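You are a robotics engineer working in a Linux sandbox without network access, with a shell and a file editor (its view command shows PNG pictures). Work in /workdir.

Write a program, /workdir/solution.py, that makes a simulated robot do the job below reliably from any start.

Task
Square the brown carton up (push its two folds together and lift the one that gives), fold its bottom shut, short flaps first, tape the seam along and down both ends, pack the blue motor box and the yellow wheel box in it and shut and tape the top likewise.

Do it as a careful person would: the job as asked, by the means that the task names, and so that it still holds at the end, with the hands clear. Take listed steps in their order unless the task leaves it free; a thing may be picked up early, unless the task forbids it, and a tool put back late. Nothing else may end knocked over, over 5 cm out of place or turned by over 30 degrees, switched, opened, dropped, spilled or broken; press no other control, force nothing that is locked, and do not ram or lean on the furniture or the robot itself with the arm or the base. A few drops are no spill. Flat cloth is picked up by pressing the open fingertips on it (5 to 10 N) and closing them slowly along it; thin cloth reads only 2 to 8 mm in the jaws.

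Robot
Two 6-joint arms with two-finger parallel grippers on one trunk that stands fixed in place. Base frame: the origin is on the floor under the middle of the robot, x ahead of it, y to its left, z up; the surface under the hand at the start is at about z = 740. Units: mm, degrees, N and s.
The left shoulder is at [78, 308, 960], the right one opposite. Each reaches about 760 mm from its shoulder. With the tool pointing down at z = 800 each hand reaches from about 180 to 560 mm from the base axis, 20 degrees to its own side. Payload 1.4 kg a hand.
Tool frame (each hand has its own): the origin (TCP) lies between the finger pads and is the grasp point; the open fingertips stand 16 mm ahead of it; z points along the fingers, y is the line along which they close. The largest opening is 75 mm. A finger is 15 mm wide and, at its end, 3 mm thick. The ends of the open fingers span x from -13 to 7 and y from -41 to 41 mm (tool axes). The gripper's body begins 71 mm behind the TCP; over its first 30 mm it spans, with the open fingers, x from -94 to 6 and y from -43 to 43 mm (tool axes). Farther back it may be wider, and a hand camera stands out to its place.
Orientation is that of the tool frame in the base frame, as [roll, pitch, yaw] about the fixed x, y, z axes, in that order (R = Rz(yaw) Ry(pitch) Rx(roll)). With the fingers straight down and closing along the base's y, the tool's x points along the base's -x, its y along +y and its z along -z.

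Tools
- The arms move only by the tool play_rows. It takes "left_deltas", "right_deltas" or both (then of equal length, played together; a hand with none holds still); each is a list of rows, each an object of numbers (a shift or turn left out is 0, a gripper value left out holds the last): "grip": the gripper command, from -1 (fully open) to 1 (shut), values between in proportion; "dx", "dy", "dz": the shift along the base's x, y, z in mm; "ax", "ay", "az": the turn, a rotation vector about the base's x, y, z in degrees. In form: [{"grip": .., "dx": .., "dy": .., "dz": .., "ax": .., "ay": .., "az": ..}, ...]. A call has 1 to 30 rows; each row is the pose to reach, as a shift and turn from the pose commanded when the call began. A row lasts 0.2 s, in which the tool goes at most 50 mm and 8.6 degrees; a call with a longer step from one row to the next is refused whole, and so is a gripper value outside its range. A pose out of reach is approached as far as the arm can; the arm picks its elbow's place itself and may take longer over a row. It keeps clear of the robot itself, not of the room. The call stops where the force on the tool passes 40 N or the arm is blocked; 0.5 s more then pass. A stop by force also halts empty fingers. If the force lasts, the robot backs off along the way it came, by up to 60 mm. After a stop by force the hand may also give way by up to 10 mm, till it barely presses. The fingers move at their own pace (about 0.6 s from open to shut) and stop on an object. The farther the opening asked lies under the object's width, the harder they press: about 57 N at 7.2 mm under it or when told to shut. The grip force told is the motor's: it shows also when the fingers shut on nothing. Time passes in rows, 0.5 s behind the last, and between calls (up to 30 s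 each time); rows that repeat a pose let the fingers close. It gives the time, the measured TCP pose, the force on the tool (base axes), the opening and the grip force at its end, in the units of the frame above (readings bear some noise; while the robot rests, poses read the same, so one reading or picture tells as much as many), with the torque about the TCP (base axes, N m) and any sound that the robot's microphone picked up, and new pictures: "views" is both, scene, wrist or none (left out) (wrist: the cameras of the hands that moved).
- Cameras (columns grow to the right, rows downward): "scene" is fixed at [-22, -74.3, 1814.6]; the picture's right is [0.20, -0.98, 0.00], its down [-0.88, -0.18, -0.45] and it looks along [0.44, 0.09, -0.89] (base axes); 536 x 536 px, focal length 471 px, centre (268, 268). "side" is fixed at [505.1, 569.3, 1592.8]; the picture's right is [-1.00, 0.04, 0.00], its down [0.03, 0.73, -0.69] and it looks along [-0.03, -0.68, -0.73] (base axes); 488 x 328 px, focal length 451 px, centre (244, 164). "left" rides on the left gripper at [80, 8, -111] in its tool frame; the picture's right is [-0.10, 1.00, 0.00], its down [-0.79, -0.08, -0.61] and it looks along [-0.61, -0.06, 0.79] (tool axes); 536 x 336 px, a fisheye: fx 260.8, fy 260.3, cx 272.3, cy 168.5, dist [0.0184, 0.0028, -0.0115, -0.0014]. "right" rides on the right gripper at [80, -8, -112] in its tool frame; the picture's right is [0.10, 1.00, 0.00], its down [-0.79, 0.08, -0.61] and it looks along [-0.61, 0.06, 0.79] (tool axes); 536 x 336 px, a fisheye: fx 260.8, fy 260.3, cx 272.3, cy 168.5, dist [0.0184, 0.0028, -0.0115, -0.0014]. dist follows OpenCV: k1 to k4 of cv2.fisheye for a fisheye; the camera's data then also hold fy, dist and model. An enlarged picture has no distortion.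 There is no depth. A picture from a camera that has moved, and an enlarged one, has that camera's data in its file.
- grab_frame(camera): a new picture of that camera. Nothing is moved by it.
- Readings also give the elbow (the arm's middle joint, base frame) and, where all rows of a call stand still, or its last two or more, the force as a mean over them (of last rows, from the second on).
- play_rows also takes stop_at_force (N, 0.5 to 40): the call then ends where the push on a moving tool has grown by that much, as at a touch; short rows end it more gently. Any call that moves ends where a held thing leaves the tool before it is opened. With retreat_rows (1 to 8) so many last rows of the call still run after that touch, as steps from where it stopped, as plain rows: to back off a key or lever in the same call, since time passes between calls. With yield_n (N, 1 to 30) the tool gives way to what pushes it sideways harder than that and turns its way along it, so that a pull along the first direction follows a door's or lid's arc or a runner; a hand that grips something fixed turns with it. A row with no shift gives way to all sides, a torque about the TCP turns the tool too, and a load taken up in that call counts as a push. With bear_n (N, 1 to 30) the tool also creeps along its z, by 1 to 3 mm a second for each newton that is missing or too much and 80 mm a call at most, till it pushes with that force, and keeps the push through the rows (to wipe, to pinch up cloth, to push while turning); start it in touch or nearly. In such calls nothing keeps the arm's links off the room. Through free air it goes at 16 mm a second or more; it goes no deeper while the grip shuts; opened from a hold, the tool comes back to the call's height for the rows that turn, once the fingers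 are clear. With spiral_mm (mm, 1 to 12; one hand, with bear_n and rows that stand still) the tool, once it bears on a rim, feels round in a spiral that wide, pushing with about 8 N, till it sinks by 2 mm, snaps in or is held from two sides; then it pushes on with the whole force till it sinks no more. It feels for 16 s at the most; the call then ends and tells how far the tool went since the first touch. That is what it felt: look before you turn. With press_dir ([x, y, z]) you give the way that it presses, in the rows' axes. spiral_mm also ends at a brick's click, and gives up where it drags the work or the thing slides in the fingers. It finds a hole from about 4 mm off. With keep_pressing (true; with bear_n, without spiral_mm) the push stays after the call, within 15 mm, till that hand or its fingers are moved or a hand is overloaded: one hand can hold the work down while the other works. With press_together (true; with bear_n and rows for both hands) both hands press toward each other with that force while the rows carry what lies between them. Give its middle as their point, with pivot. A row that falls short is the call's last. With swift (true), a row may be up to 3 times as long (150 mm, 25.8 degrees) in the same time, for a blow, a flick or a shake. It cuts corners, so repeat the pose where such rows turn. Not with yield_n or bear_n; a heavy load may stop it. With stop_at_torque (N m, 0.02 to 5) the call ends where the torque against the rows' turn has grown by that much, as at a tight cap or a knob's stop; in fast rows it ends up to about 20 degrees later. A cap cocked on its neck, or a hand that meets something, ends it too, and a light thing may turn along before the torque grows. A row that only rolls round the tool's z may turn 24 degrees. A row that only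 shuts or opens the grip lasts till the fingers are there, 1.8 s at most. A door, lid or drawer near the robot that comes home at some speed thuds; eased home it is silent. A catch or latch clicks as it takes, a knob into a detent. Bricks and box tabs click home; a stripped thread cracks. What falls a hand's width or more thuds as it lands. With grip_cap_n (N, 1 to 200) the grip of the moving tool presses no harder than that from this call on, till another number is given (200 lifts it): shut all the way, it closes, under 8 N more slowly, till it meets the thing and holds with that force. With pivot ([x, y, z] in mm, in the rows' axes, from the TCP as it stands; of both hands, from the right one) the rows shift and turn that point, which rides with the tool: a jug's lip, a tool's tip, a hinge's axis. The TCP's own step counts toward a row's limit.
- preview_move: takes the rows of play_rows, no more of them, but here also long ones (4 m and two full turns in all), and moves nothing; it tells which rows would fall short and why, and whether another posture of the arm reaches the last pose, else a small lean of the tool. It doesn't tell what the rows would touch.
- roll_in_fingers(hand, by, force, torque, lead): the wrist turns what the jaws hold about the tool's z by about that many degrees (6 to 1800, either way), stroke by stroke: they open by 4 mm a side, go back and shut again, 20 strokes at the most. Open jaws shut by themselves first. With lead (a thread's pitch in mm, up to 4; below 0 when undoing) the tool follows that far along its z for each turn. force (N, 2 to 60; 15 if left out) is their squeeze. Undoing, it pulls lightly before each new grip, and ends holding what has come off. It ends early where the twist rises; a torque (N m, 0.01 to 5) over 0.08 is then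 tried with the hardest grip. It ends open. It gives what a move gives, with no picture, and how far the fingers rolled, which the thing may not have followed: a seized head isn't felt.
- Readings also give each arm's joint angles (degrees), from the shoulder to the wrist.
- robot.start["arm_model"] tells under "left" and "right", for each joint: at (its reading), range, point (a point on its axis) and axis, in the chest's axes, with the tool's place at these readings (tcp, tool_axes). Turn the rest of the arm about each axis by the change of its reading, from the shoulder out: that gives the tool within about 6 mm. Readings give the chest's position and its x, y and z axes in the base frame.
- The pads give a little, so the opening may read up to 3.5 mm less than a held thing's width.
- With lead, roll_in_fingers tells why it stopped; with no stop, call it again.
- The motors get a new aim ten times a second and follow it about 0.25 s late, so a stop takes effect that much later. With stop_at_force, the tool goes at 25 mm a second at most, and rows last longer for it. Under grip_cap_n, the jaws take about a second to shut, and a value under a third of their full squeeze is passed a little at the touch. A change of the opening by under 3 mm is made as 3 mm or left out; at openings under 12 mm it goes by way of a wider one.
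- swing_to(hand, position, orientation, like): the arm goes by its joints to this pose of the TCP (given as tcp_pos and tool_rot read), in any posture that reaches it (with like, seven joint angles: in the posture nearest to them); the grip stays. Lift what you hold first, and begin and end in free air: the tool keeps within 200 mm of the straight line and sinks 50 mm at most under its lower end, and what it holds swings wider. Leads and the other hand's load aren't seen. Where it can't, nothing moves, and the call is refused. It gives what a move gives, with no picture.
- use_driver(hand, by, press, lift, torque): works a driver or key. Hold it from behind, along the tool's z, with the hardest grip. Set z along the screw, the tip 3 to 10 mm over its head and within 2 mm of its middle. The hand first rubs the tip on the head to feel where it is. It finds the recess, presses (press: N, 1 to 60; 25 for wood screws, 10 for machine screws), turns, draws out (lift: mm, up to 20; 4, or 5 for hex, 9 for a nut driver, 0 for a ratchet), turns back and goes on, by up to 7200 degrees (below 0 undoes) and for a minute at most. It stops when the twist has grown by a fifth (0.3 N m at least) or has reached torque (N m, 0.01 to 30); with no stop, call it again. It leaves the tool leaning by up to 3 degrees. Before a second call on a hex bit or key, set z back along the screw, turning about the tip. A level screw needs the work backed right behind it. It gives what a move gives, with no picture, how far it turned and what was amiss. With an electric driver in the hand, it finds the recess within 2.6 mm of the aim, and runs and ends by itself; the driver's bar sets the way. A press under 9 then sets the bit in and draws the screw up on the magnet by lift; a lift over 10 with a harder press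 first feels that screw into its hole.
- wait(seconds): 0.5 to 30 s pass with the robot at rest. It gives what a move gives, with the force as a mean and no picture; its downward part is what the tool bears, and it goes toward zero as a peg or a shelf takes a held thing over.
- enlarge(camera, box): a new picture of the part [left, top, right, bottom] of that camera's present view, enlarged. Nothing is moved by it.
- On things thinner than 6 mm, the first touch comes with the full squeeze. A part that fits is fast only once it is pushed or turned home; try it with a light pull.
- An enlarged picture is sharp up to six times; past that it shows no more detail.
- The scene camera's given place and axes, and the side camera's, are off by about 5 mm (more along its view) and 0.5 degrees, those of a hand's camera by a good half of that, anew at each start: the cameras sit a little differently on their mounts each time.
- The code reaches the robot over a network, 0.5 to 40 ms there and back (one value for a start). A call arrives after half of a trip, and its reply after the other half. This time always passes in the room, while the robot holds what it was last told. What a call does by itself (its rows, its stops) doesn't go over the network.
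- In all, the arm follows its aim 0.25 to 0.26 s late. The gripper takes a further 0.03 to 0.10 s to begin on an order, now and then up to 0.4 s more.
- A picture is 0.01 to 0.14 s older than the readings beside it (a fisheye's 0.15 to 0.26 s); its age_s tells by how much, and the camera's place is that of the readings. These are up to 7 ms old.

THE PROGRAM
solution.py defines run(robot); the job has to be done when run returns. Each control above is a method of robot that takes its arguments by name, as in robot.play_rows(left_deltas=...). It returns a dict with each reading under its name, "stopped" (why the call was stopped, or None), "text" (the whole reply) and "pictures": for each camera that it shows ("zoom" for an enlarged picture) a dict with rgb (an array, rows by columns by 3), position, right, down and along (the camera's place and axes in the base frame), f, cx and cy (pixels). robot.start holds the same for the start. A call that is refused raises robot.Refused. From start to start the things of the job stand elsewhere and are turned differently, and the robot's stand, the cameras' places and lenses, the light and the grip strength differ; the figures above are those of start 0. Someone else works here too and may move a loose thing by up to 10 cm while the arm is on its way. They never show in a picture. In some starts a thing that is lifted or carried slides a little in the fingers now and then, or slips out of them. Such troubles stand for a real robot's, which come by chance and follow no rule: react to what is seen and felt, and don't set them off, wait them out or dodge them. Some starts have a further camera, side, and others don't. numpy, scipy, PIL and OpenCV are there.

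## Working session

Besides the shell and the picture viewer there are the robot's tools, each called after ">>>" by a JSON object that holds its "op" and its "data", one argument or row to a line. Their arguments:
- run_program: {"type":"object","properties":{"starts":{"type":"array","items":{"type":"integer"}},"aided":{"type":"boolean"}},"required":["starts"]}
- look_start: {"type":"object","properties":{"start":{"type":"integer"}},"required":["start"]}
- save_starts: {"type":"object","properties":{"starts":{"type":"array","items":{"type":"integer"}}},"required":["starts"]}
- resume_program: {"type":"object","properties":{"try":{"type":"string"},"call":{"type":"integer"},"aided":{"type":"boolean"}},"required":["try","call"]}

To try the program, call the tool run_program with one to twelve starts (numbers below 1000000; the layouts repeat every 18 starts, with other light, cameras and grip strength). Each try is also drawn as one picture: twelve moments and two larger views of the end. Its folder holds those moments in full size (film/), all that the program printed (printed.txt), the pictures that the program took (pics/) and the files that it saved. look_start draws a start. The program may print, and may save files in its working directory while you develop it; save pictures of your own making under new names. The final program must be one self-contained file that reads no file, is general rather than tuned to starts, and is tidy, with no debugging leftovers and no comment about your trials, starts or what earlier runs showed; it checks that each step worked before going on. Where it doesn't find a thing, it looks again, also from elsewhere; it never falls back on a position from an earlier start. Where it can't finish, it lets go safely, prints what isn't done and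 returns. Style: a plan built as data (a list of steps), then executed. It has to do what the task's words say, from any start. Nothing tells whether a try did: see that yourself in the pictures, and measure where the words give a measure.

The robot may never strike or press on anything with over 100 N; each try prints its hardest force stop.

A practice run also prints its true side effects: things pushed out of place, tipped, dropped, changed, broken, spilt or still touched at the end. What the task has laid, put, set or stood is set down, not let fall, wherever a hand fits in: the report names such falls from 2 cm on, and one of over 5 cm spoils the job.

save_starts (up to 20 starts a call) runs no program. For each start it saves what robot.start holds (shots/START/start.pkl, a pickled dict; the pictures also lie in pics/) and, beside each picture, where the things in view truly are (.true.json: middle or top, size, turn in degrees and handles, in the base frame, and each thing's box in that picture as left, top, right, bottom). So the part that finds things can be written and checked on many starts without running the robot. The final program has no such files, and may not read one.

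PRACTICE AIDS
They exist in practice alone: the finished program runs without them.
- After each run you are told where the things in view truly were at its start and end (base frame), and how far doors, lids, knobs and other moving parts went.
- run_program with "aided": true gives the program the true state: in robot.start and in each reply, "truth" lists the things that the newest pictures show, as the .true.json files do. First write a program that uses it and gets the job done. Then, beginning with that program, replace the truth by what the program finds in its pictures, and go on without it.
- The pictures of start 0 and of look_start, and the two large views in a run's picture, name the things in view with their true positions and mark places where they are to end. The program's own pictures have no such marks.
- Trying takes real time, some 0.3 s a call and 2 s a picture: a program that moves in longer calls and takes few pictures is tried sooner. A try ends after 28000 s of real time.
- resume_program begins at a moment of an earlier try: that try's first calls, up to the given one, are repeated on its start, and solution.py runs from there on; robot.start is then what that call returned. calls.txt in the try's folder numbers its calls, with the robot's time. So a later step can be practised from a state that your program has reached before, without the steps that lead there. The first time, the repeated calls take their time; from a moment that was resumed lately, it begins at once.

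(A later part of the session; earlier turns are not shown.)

>>> {"op": "run_program", "data": {
  "starts": [0,1,4,14],
  "aided": true
}}

```text
start 0: the program ran to its end; ended at 894 s after 297 calls; force stops 0; side effects: none; picture: runs/058_start0/film.png
truly, at the start (base frame, mm): brown carton middle [511.0, -171.0, 742.0], turned -136.0 degrees; blue motor box middle [668.0, -21.0, 764.0], turned -43.0 degrees; brown carton inside top [480.0, -139.0, 828.0], turned -136.0 degrees; yellow wheel box middle [592.0, 81.0, 760.0], turned -133.0 degrees; red tape gun middle [183.0, -499.0, 769.0], turned -27.0 degrees; brown carton right wall middle [365.0, -315.0, 745.0], turned to 2.0 degrees (shut 90.0, open 0.0); brown carton right top flap middle [428.0, -379.0, 745.0], turned to -0.0 degrees (shut 90.0, open 0.0); brown carton back wall middle [390.0, -290.0, 752.0], turned to 178.0 degrees (shut 90.0, open 0.0); brown carton right bottom flap middle [302.0, -250.0, 745.0], turned to -0.0 degrees (shut 90.0, open 0.0); brown carton back top flap middle [455.0, -357.0, 752.0], turned to 0.0 degrees (shut 90.0, open 0.0); brown carton back bottom flap middle [324.0, -223.0, 752.0], turned to 0.0 degrees (shut 90.0, open 0.0)
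truly, at the end (base frame, mm): brown carton middle [554.0, -25.0, 792.0], turned -45.0 degrees; blue motor box middle [520.0, -40.0, 770.0], turned 134.0 degrees; brown carton inside top [493.0, -86.0, 748.0], turned -45.0 degrees; yellow wheel box middle [472.0, -85.0, 766.0], turned -46.0 degrees; red tape gun middle [188.0, -503.0, 769.0], turned -26.0 degrees; brown carton left wall middle [405.0, 2.0, 792.0], turned to 91.4 degrees (shut 90.0, open 0.0); brown carton left top flap middle [435.0, -29.0, 839.0], turned to 90.0 degrees (shut 90.0, open 0.0); brown carton back wall middle [428.0, -144.0, 792.0], turned to 88.6 degrees (shut 90.0, open 0.0); brown carton back top flap middle [459.0, -114.0, 843.0], turned to 90.2 degrees (shut 90.0, open 0.0)
truly, parts that move: brown carton right wall turns from 90 (shut) to 0 (open) degrees: 2 at the start, 2 to 93.7 on the way, 91.4 at the end; brown carton right top flap turns from 90 (shut) to 0 (open) degrees: -0 at the start, -0.1 to 153.3 on the way, 93 at the end; brown carton back wall turns from 90 (shut) to 0 (open) degrees: 178 at the start, 45 to 178 on the way, 88.6 at the end; brown carton right bottom flap turns from 90 (shut) to 0 (open) degrees: -0 at the start, -0 to 154.9 on the way, 90.2 at the end; brown carton back top flap turns from 90 (shut) to 0 (open) degrees: 0 at the start, 0 to 90.7 on the way, 90.2 at the end; brown carton back bottom flap turns from 90 (shut) to 0 (open) degrees: 0 at the start, 0 to 90.3 on the way, 90 at the end; brown carton left bottom flap turns from 90 (shut) to 0 (open) degrees: 0 at the start, 0 to 148.1 on the way, 89.7 at the end; brown carton front bottom flap turns from 90 (shut) to 0 (open) degrees: 0 at the start, -0.5 to 90.4 on the way, 90 at the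 end
[0] 0 find the things
   W [495. -85.] 135 O [ 465. -100.] 75
[3] 1 clear the work place
   hop yellow wheel box ('right', 0, -45, 0, 0, 0) [ 425. -575.] 113
   hop blue motor box ('left', 180, -54, 0, 0, -14) [550.  75.] -25
   hop blue motor box ('right', 180, -54, 0, 0, -14) [ 250. -700.] -35
  box off [8. 2. 0.] 2 0
[40] 2 bring the flat carton within reach
  [41] saw [ 511. -171.] [44, 2] w -/- B -/-/-/0 T -/-/-/0
  [58] saw [ 471. -100.] [72, 2] w -/- B -/-/-/0 T -/-/-/0
[58] 3 square the carton up
   h 9.6 after 10
   span 379.8
   48:0   64:0   78:0   90:8   102:8   113:9   124:9   134:9  [91] saw [ 471. -101.] [71, 94] w 93/93 B 0/0/-/0 T -/0/-/-
[91] 4 stand it with its bottom up
  [102] saw [488. -82.] [80, 0, 0] w 89/89 B 0/0/0/- T 0/0/-/-
[102] 5 fold the short bottom flaps
  [113] saw [488. -81.] [81, 92, 0] w 89/89 B 89/94/0/- T 0/-/-/-
[113] 6 fold the long bottom flaps
  [121] saw [491. -82.] [134, 90, 0] w 91/- B 89/-/0/0 T 0/-/1/-
  [131] saw [491. -82.] [134, 90, 53] w 91/- B 89/-/53/- T 0/-/1/-
[131] 7 tape the bottom
  gun off [-8.  0.  0.] -6 0
  [172] saw [493. -80.] [134, 92, 90] w 91/- B 91/-/90/- T 0/-/2/-
[172] 8 turn the carton over
  [180] saw [515. -81.] [80, 93, -1] w 91/91 B 91/93/-/- T 0/-/-/-
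  [191] saw [488. -84.] [84, 0, 1] w 91/91 B -/-/-/- T 0/0/-/1
[191] 9 pack the blue motor box
   pack blue motor box ('right', 180, -8, 0, 0, 0)
  [206] saw [488. -84.] [84, 0, 1] w 91/91 B -/-/-/- T 0/0/-/1
[206] 10 pack the yellow wheel box
   pack yellow wheel box ('right', 0, -8, 0, 0, 0)
  [218] saw [488. -84.] [84, 0, 1] w 91/91 B -/-/-/- T 0/0/-/1
[218] 11 fold the short top flaps
  [229] saw [488. -84.] [85, 82, 1] w 91/91 B -/-/-/- T 70/93/-/1
[229] 12 fold the long top flaps
  [237] saw [490. -84.] [135, 70, 1] w 91/- B -/-/-/- T 70/-/-/1
  [255] saw [491. -84.] [135, 89, 53] w 91/- B -/-/-/- T 88/-/-/53
[255] 13 tape the top
  [287] saw [491. -84.] [135, 90, 90] w 91/- B -/-/-/- T 90/-/-/90
[287] 14 put the tape gun back
[297] end

start 1: the program ran to its end; ended at 48 s after 17 calls; force stops 0; side effects: none; picture: runs/058_start1/film.png
truly, at the start (base frame, mm): brown carton middle [507.0, -263.0, 742.0], turned -132.0 degrees; blue motor box middle [625.0, -92.0, 764.0], turned -8.0 degrees; brown carton inside top [474.0, -233.0, 828.0], turned -132.0 degrees; yellow wheel box middle [694.0, 45.0, 760.0], turned 60.0 degrees; brown carton back bottom flap middle [324.0, -326.0, 752.0], turned to 0.0 degrees (shut 90.0, open 0.0); brown carton right bottom flap middle [303.0, -355.0, 745.0], turned to -0.0 degrees (shut 90.0, open 0.0); brown carton front bottom flap middle [438.0, -200.0, 742.0], turned to 0.0 degrees (shut 90.0, open 0.0); brown carton left bottom flap middle [464.0, -177.0, 749.0], turned to 0.0 degrees (shut 90.0, open 0.0); brown carton back wall middle [393.0, -389.0, 752.0], turned to 178.0 degrees (shut 90.0, open 0.0); brown carton left wall middle [531.0, -237.0, 749.0], turned to 2.0 degrees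 (shut 90.0, open 0.0); brown carton back top flap middle [463.0, -452.0, 752.0], turned to 0.0 degrees (shut 90.0, open 0.0); brown carton front top flap middle [577.0, -326.0, 742.0], turned to 0.0 degrees (shut 90.0, open 0.0); brown carton left top flap middle [597.0, -297.0, 749.0], turned to 0.0 degrees (shut 90.0, open 0.0)
truly, at the end (base frame, mm): brown carton middle [507.0, -263.0, 742.0], turned -132.0 degrees; blue motor box middle [126.0, -730.0, 764.0], turned -82.0 degrees; brown carton inside top [474.0, -233.0, 828.0], turned -132.0 degrees; yellow wheel box middle [694.0, 45.0, 760.0], turned 60.0 degrees; brown carton right bottom flap middle [303.0, -355.0, 745.0], turned to -0.0 degrees (shut 90.0, open 0.0); brown carton right wall middle [370.0, -415.0, 745.0], turned to 2.0 degrees (shut 90.0, open 0.0); brown carton back bottom flap middle [324.0, -326.0, 752.0], turned to 0.0 degrees (shut 90.0, open 0.0); brown carton back wall middle [393.0, -389.0, 752.0], turned to 178.0 degrees (shut 90.0, open 0.0); red tape gun middle [302.0, -644.0, 769.0], turned -45.0 degrees; brown carton back top flap middle [463.0, -452.0, 752.0], turned to 0.0 degrees (shut 90.0, open 0.0); brown carton front bottom flap middle [438.0, -200.0, 742.0], turned to 0.0 degrees (shut 90.0, open 0.0); brown carton left bottom flap middle [464.0, -177.0, 749.0], turned to 0.0 degrees (shut 90.0, open 0.0); brown carton front top flap middle [577.0, -326.0, 742.0], turned to 0.0 degrees (shut 90.0, open 0.0); brown carton left wall middle [531.0, -237.0, 749.0], turned to 2.0 degrees (shut 90.0, open 0.0)
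truly, parts that move: brown carton back bottom flap turns from 90 (shut) to 0 (open) degrees: 0 at the start, 0 to 0 on the way, 0 at the end; brown carton right bottom flap turns from 90 (shut) to 0 (open) degrees: -0 at the start, -0 to -0 on the way, -0 at the end; brown carton front bottom flap turns from 90 (shut) to 0 (open) degrees: 0 at the start, 0 to 0 on the way, 0 at the end; brown carton left bottom flap turns from 90 (shut) to 0 (open) degrees: 0 at the start, 0 to 0 on the way, 0 at the end; brown carton back wall turns from 90 (shut) to 0 (open) degrees: 178 at the start, 178 to 178 on the way, 178 at the end; brown carton left wall turns from 90 (shut) to 0 (open) degrees: 2 at the start, 2 to 2 on the way, 2 at the end; brown carton back top flap turns from 90 (shut) to 0 (open) degrees: 0 at the start, 0 to 0 on the way, 0 at the end; brown carton front top flap turns from 90 (shut) to 0 (open) degrees: 0 at the start, 0 to 0 on the way, 0 at the end
[0] 0 find the things
   W [ 540. -175.] 132 O [ 510. -190.] 71
[3] 1 clear the work place
   hop blue motor box ('right', 180, -36, 0, 0, 0) [ 125. -725.] -81
TROUBLE the yellow wheel box is out of reach ['    ~~~~~~~~^^^^^^^^^^^^^^', '    _, grip, goal = self.take_box(name, plan)', '  File "solution.py", line 1068, in take_box']
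  [16] now |l p[269. 328. 992.] e[1. 1. 1.] F[-0. -0. -1.] w75 |r p[ 229. -468.  982.] e[-1. -0. -1.] F[-1.  1. -2.] w75 
     x1 [ 507. -263.] 48 w 2/- B 0/0/0/0 T -/-/0/0 0

start 4: the program ran to its end; ended at 271 s after 108 calls; force stops 1, the hardest at 48 N; side effects: carton back is still touched; picture: runs/058_start4/film.png
truly, at the start (base frame, mm): brown carton middle [260.0, 2.0, 742.0], turned -67.0 degrees; blue motor box middle [407.0, 360.0, 764.0], turned -66.0 degrees; brown carton inside top [219.0, -15.0, 828.0], turned -67.0 degrees; yellow wheel box middle [312.0, 227.0, 760.0], turned -31.0 degrees; red tape gun middle [371.0, -413.0, 769.0], turned 11.0 degrees; brown carton right bottom flap middle [258.0, -222.0, 745.0], turned to -0.0 degrees (shut 90.0, open 0.0); brown carton back bottom flap middle [240.0, -191.0, 752.0], turned to 0.0 degrees (shut 90.0, open 0.0); brown carton left top flap middle [329.0, 70.0, 749.0], turned to 0.0 degrees (shut 90.0, open 0.0); brown carton back wall middle [327.0, -154.0, 752.0], turned to 178.0 degrees (shut 90.0, open 0.0); brown carton front top flap middle [346.0, 39.0, 742.0], turned to 0.0 degrees (shut 90.0, open 0.0); brown carton left wall middle [246.0, 34.0, 749.0], turned to 2.0 degrees (shut 90.0, open 0.0); brown carton back top flap middle [413.0, -117.0, 752.0], turned to 0.0 degrees (shut 90.0, open 0.0); brown carton left bottom flap middle [163.0, -1.0, 749.0], turned to 0.0 degrees (shut 90.0, open 0.0); brown carton front bottom flap middle [173.0, -35.0, 742.0], turned to 0.0 degrees (shut 90.0, open 0.0); leaflet middle [595.0, -90.0, 873.0], turned -88.0 degrees
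truly, at the end (base frame, mm): brown carton middle [354.0, 49.0, 742.0], turned -90.0 degrees; blue motor box middle [402.0, -598.0, 764.0], turned -45.0 degrees; brown carton inside top [309.0, 48.0, 828.0], turned -90.0 degrees; yellow wheel box middle [300.0, 327.0, 760.0], turned 5.0 degrees; brown carton back wall middle [354.0, 72.0, 914.0], turned to 82.1 degrees (shut 90.0, open 0.0); brown carton back bottom flap middle [260.0, 72.0, 913.0], turned to 0.4 degrees (shut 90.0, open 0.0); brown carton left wall middle [353.0, 182.0, 827.0], turned to 97.9 degrees (shut 90.0, open 0.0); brown carton back top flap middle [447.0, 73.0, 915.0], turned to -1.1 degrees (shut 90.0, open 0.0); brown carton right wall middle [355.0, -61.0, 828.0], turned to 97.9 degrees (shut 90.0, open 0.0); brown carton left bottom flap middle [263.0, 182.0, 827.0], turned to 0.0 degrees (shut 90.0, open 0.0); brown carton right bottom flap middle [265.0, -62.0, 828.0], turned to -0.1 degrees (shut 90.0, open 0.0); brown carton left top flap middle [443.0, 183.0, 828.0], turned to 0.4 degrees (shut 90.0, open 0.0); brown carton right top flap middle [444.0, -61.0, 828.0], turned to -0.0 degrees (shut 90.0, open 0.0); brown carton front bottom flap middle [260.0, 48.0, 742.0], turned to 0.7 degrees (shut 90.0, open 0.0); brown carton front top flap middle [448.0, 49.0, 743.0], turned to 1.1 degrees (shut 90.0, open 0.0); leaflet middle [608.0, -93.0, 873.0], turned -91.0 degrees
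truly, parts that move: brown carton right bottom flap turns from 90 (shut) to 0 (open) degrees: -0 at the start, -0.1 to -0 on the way, -0.1 at the end; brown carton back bottom flap turns from 90 (shut) to 0 (open) degrees: 0 at the start, 0 to 0.5 on the way, 0.4 at the end; brown carton left top flap turns from 90 (shut) to 0 (open) degrees: 0 at the start, 0 to 7 on the way, 0.4 at the end; brown carton back wall turns from 90 (shut) to 0 (open) degrees: 178 at the start, 45 to 178 on the way, 82.1 at the end; brown carton front top flap turns from 90 (shut) to 0 (open) degrees: 0 at the start, 0 to 2.3 on the way, 1.1 at the end; brown carton left wall turns from 90 (shut) to 0 (open) degrees: 2 at the start, 2 to 135 on the way, 97.9 at the end; brown carton back top flap turns from 90 (shut) to 0 (open) degrees: 0 at the start, -1.1 to 0 on the way, -1.1 at the end; brown carton left bottom flap turns from 90 (shut) to 0 (open) degrees: 0 at the start, 0 to 0 on the way, 0 at the end
[0] 0 find the things
   W [435. -40.] 120 O [375.  50.] 93
[3] 1 clear the work place
   hop yellow wheel box ('left', 180, 0, 0, 0, 0) [300. 325.] 6
   hop blue motor box ('left', 180, -9, 0, 0, 0) [475.  25.] -4
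  box off [-6. -6.  0.] -1 0
   hop blue motor box ('right', 180, -18, 0, 0, 0) [ 400. -600.] -41
[39] 2 bring the flat carton within reach
  [40] saw [260.   2.] [113, 2] w 2/- B 0/-/0/0 T 0/-/0/-
  [57] saw [360.  47.] [93, 2] w 2/- B 0/-/0/0 T 0/-/0/-
[57] 3 square the carton up
   h 9.8 after 9
   span 385.2
   48:1   64:1   78:2   90:8   102:9   113:9   124:9   134:9  [89] saw [355.  49.] [90, 94] w 93/93 B 0/0/0/0 T 1/-/0/-1
[89] 4 stand it with its bottom up
  [101] saw [354.  54.] [90, 0, 1] w 93/93 B 0/0/0/0 T 0/-/1/-1
[101] 5 fold the short bottom flaps
TROUBLE stopped in row 6 (left hand): the force on the tool passed its limit at 48 N (the readings are from after the stop); the commanded pose is now the measured one ['    ~~~~~~~~~~~~~~~~~^^^^^^^^^^^^^^^^^^^^^^^^^^^^^^^^^^^^^^^^^^^^^^^^^^^^^^^^^^^^^^^^^^^^^^^^^^^^^^', '    self.send({hand: poses[1:] + poses[-1:] * rest for hand, poses in rows.items()})', '  File "solution.py", line 348, in send']
  [107] now |l p[334. 128. 934.] e[0. 0. 0.] F[ 2.  1. 15.] w40 |r p[334.   5. 936.] e[0. 0. 0.] F[3. 2. 7.] w40 
     x1 [354.  60.] 90 w 97/97 B 0/0/0/0 T 0/0/1/-1 0

start 14: the program ran to its end; ended at 150 s after 55 calls; force stops 1, the hardest at 44 N; side effects: carton left bottom is still touched; picture: runs/058_start14/film.png
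truly, at the start (base frame, mm): brown carton middle [293.0, -173.0, 742.0], turned -135.0 degrees; blue motor box middle [461.0, -76.0, 764.0], turned 36.0 degrees; brown carton inside top [262.0, -142.0, 828.0], turned -135.0 degrees; yellow wheel box middle [556.0, 36.0, 760.0], turned 117.0 degrees; brown carton front top flap middle [360.0, -240.0, 742.0], turned to 0.0 degrees (shut 90.0, open 0.0); brown carton left top flap middle [382.0, -212.0, 749.0], turned to 0.0 degrees (shut 90.0, open 0.0); leaflet middle [445.0, -445.0, 873.0], turned -135.0 degrees; brown carton left wall middle [318.0, -148.0, 749.0], turned to 2.0 degrees (shut 90.0, open 0.0); brown carton back top flap middle [240.0, -360.0, 752.0], turned to 0.0 degrees (shut 90.0, open 0.0); brown carton back wall middle [173.0, -293.0, 752.0], turned to 178.0 degrees (shut 90.0, open 0.0); brown carton right top flap middle [212.0, -382.0, 745.0], turned to -0.0 degrees (shut 90.0, open 0.0); brown carton left bottom flap middle [255.0, -85.0, 749.0], turned to 0.0 degrees (shut 90.0, open 0.0); brown carton front bottom flap middle [227.0, -107.0, 742.0], turned to 0.0 degrees (shut 90.0, open 0.0); brown carton back bottom flap middle [107.0, -227.0, 752.0], turned to 0.0 degrees (shut 90.0, open 0.0); red tape gun middle [6.0, -495.0, 769.0], turned -35.0 degrees
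truly, at the end (base frame, mm): brown carton middle [450.0, 14.0, 742.0], turned -109.0 degrees; blue motor box middle [230.0, -663.0, 764.0], turned -64.0 degrees; brown carton inside top [408.0, 29.0, 828.0], turned -109.0 degrees; yellow wheel box middle [37.0, -693.0, 760.0], turned -93.0 degrees; brown carton left bottom flap middle [377.0, 77.0, 748.0], turned to 0.3 degrees (shut 90.0, open 0.0); brown carton back top flap middle [484.0, -177.0, 751.0], turned to 0.5 degrees (shut 90.0, open 0.0); brown carton front top flap middle [539.0, -16.0, 742.0], turned to 0.1 degrees (shut 90.0, open 0.0); brown carton front bottom flap middle [362.0, 45.0, 742.0], turned to -0.0 degrees (shut 90.0, open 0.0); brown carton right top flap middle [469.0, -209.0, 745.0], turned to -0.1 degrees (shut 90.0, open 0.0); brown carton left wall middle [462.0, 47.0, 749.0], turned to 2.0 degrees (shut 90.0, open 0.0); brown carton left top flap middle [547.0, 18.0, 749.0], turned to 0.0 degrees (shut 90.0, open 0.0); brown carton back wall middle [395.0, -146.0, 752.0], turned to 178.0 degrees (shut 90.0, open 0.0); brown carton back bottom flap middle [306.0, -116.0, 752.0], turned to 0.0 degrees (shut 90.0, open 0.0); leaflet middle [462.0, -453.0, 873.0], turned -137.0 degrees
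truly, parts that move: brown carton front top flap turns from 90 (shut) to 0 (open) degrees: 0 at the start, 0 to 0.1 on the way, 0.1 at the end; brown carton left top flap turns from 90 (shut) to 0 (open) degrees: 0 at the start, 0 to 0 on the way, 0 at the end; brown carton left wall turns from 90 (shut) to 0 (open) degrees: 2 at the start, 2 to 2 on the way, 2 at the end; brown carton back top flap turns from 90 (shut) to 0 (open) degrees: 0 at the start, 0 to 0.5 on the way, 0.5 at the end; brown carton back wall turns from 90 (shut) to 0 (open) degrees: 178 at the start, 178 to 178 on the way, 178 at the end; brown carton right top flap turns from 90 (shut) to 0 (open) degrees: -0 at the start, -0.1 to -0 on the way, -0.1 at the end; brown carton left bottom flap turns from 90 (shut) to 0 (open) degrees: 0 at the start, 0 to 0.3 on the way, 0.3 at the end; brown carton front bottom flap turns from 90 (shut) to 0 (open) degrees: 0 at the start, 0 to 0 on the way, -0 at the end
[0] 0 find the things
   W [450. -10.] 139 O [480.  50.] 89
[3] 1 clear the work place
   hop blue motor box ('right', 180, -9, 0, 0, 0) [ 225. -675.] -66
  box off [ 5. 12.  0.] 2 0
   hop yellow wheel box ('left', 0, -27, 0, 0, 0) [425.  50.] 146
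   hop yellow wheel box ('right', 180, 9, 0, 0, 0) [  25. -700.] -95
  box off [12.  7.  0.] 2 0
[41] 2 bring the flat carton within reach
  [42] saw [ 293. -173.] [45, 2] w 2/- B 0/-/0/0 T 0/0/0/0
TROUBLE stopped in row 12 (right hand): the force on the tool passed its limit at 44 N (the readings are from after the stop); the commanded pose is now the measured one ['    ~~~~~~~~~~~~^^^^^^^^^^^^^^^^^^^^^^^^^^^^^^^^^^^^^^^^^^^^^^^^^^^^^^^^^^^^^^^^^^^^^^^^^^^^^^^^^^^^', '    self.send({hand: poses[1:] + poses[-1:] * rest for hand, poses in rows.items()})', '  File "solution.py", line 348, in send']
  [54] now |l p[383. 136. 762.] e[0. 0. 0.] F[ 1. -1.  2.] w0 |r p[558. -94. 798.] e[0. 0. 0.] F[-10.  -4.  11.] w0 
     x1 [450.  14.] 71 w 2/- B 0/-/0/0 T 0/0/0/0 0
```

```bash
cd /workdir && wc -l src/* dev/*.py | tail -80
```

```text
   108 src/10_geometry.py
   105 src/20_arm.py
    81 src/30_plan.py
    78 src/40_hands.py
   156 src/50_things.py
   272 src/60_strokes.py
   131 src/65_places.py
   413 src/70_job.py
    43 dev/cam.py
    21 dev/dry.py
    26 dev/dry2.py
    40 dev/dv.py
    14 dev/dv2.py
    17 dev/e1.py
    21 dev/e10.py
    20 dev/e11.py
    15 dev/e12.py
    22 dev/e13.py
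    18 dev/e14.py
    26 dev/e15.py
    22 dev/e16.py
    17 dev/e17.py
    39 dev/e18.py
    27 dev/e19.py
    23 dev/e2.py
    23 dev/e20.py
    22 dev/e21.py
    22 dev/e22.py
    25 dev/e3.py
    11 dev/e4.py
    20 dev/e5.py
    23 dev/e6.py
    19 dev/e7.py
    17 dev/e8.py
    19 dev/e9.py
     7 dev/ed.py
    20 dev/f1.py
     8 dev/f2.py
     8 dev/f3.py
    12 dev/f4.py
    21 dev/g1.py
    14 dev/g2.py
    49 dev/gun.py
     8 dev/h1.py
   110 dev/head.py
   110 dev/kin.py
    14 dev/lay.py
     5 dev/lay2.py
    21 dev/maps.py
    12 dev/maps2.py
    21 dev/places.py
    18 dev/sheet.py
    10 dev/show.py
    10 dev/t2.py
    10 dev/t_kin.py
   114 dev/xb.py
  2558 total
```

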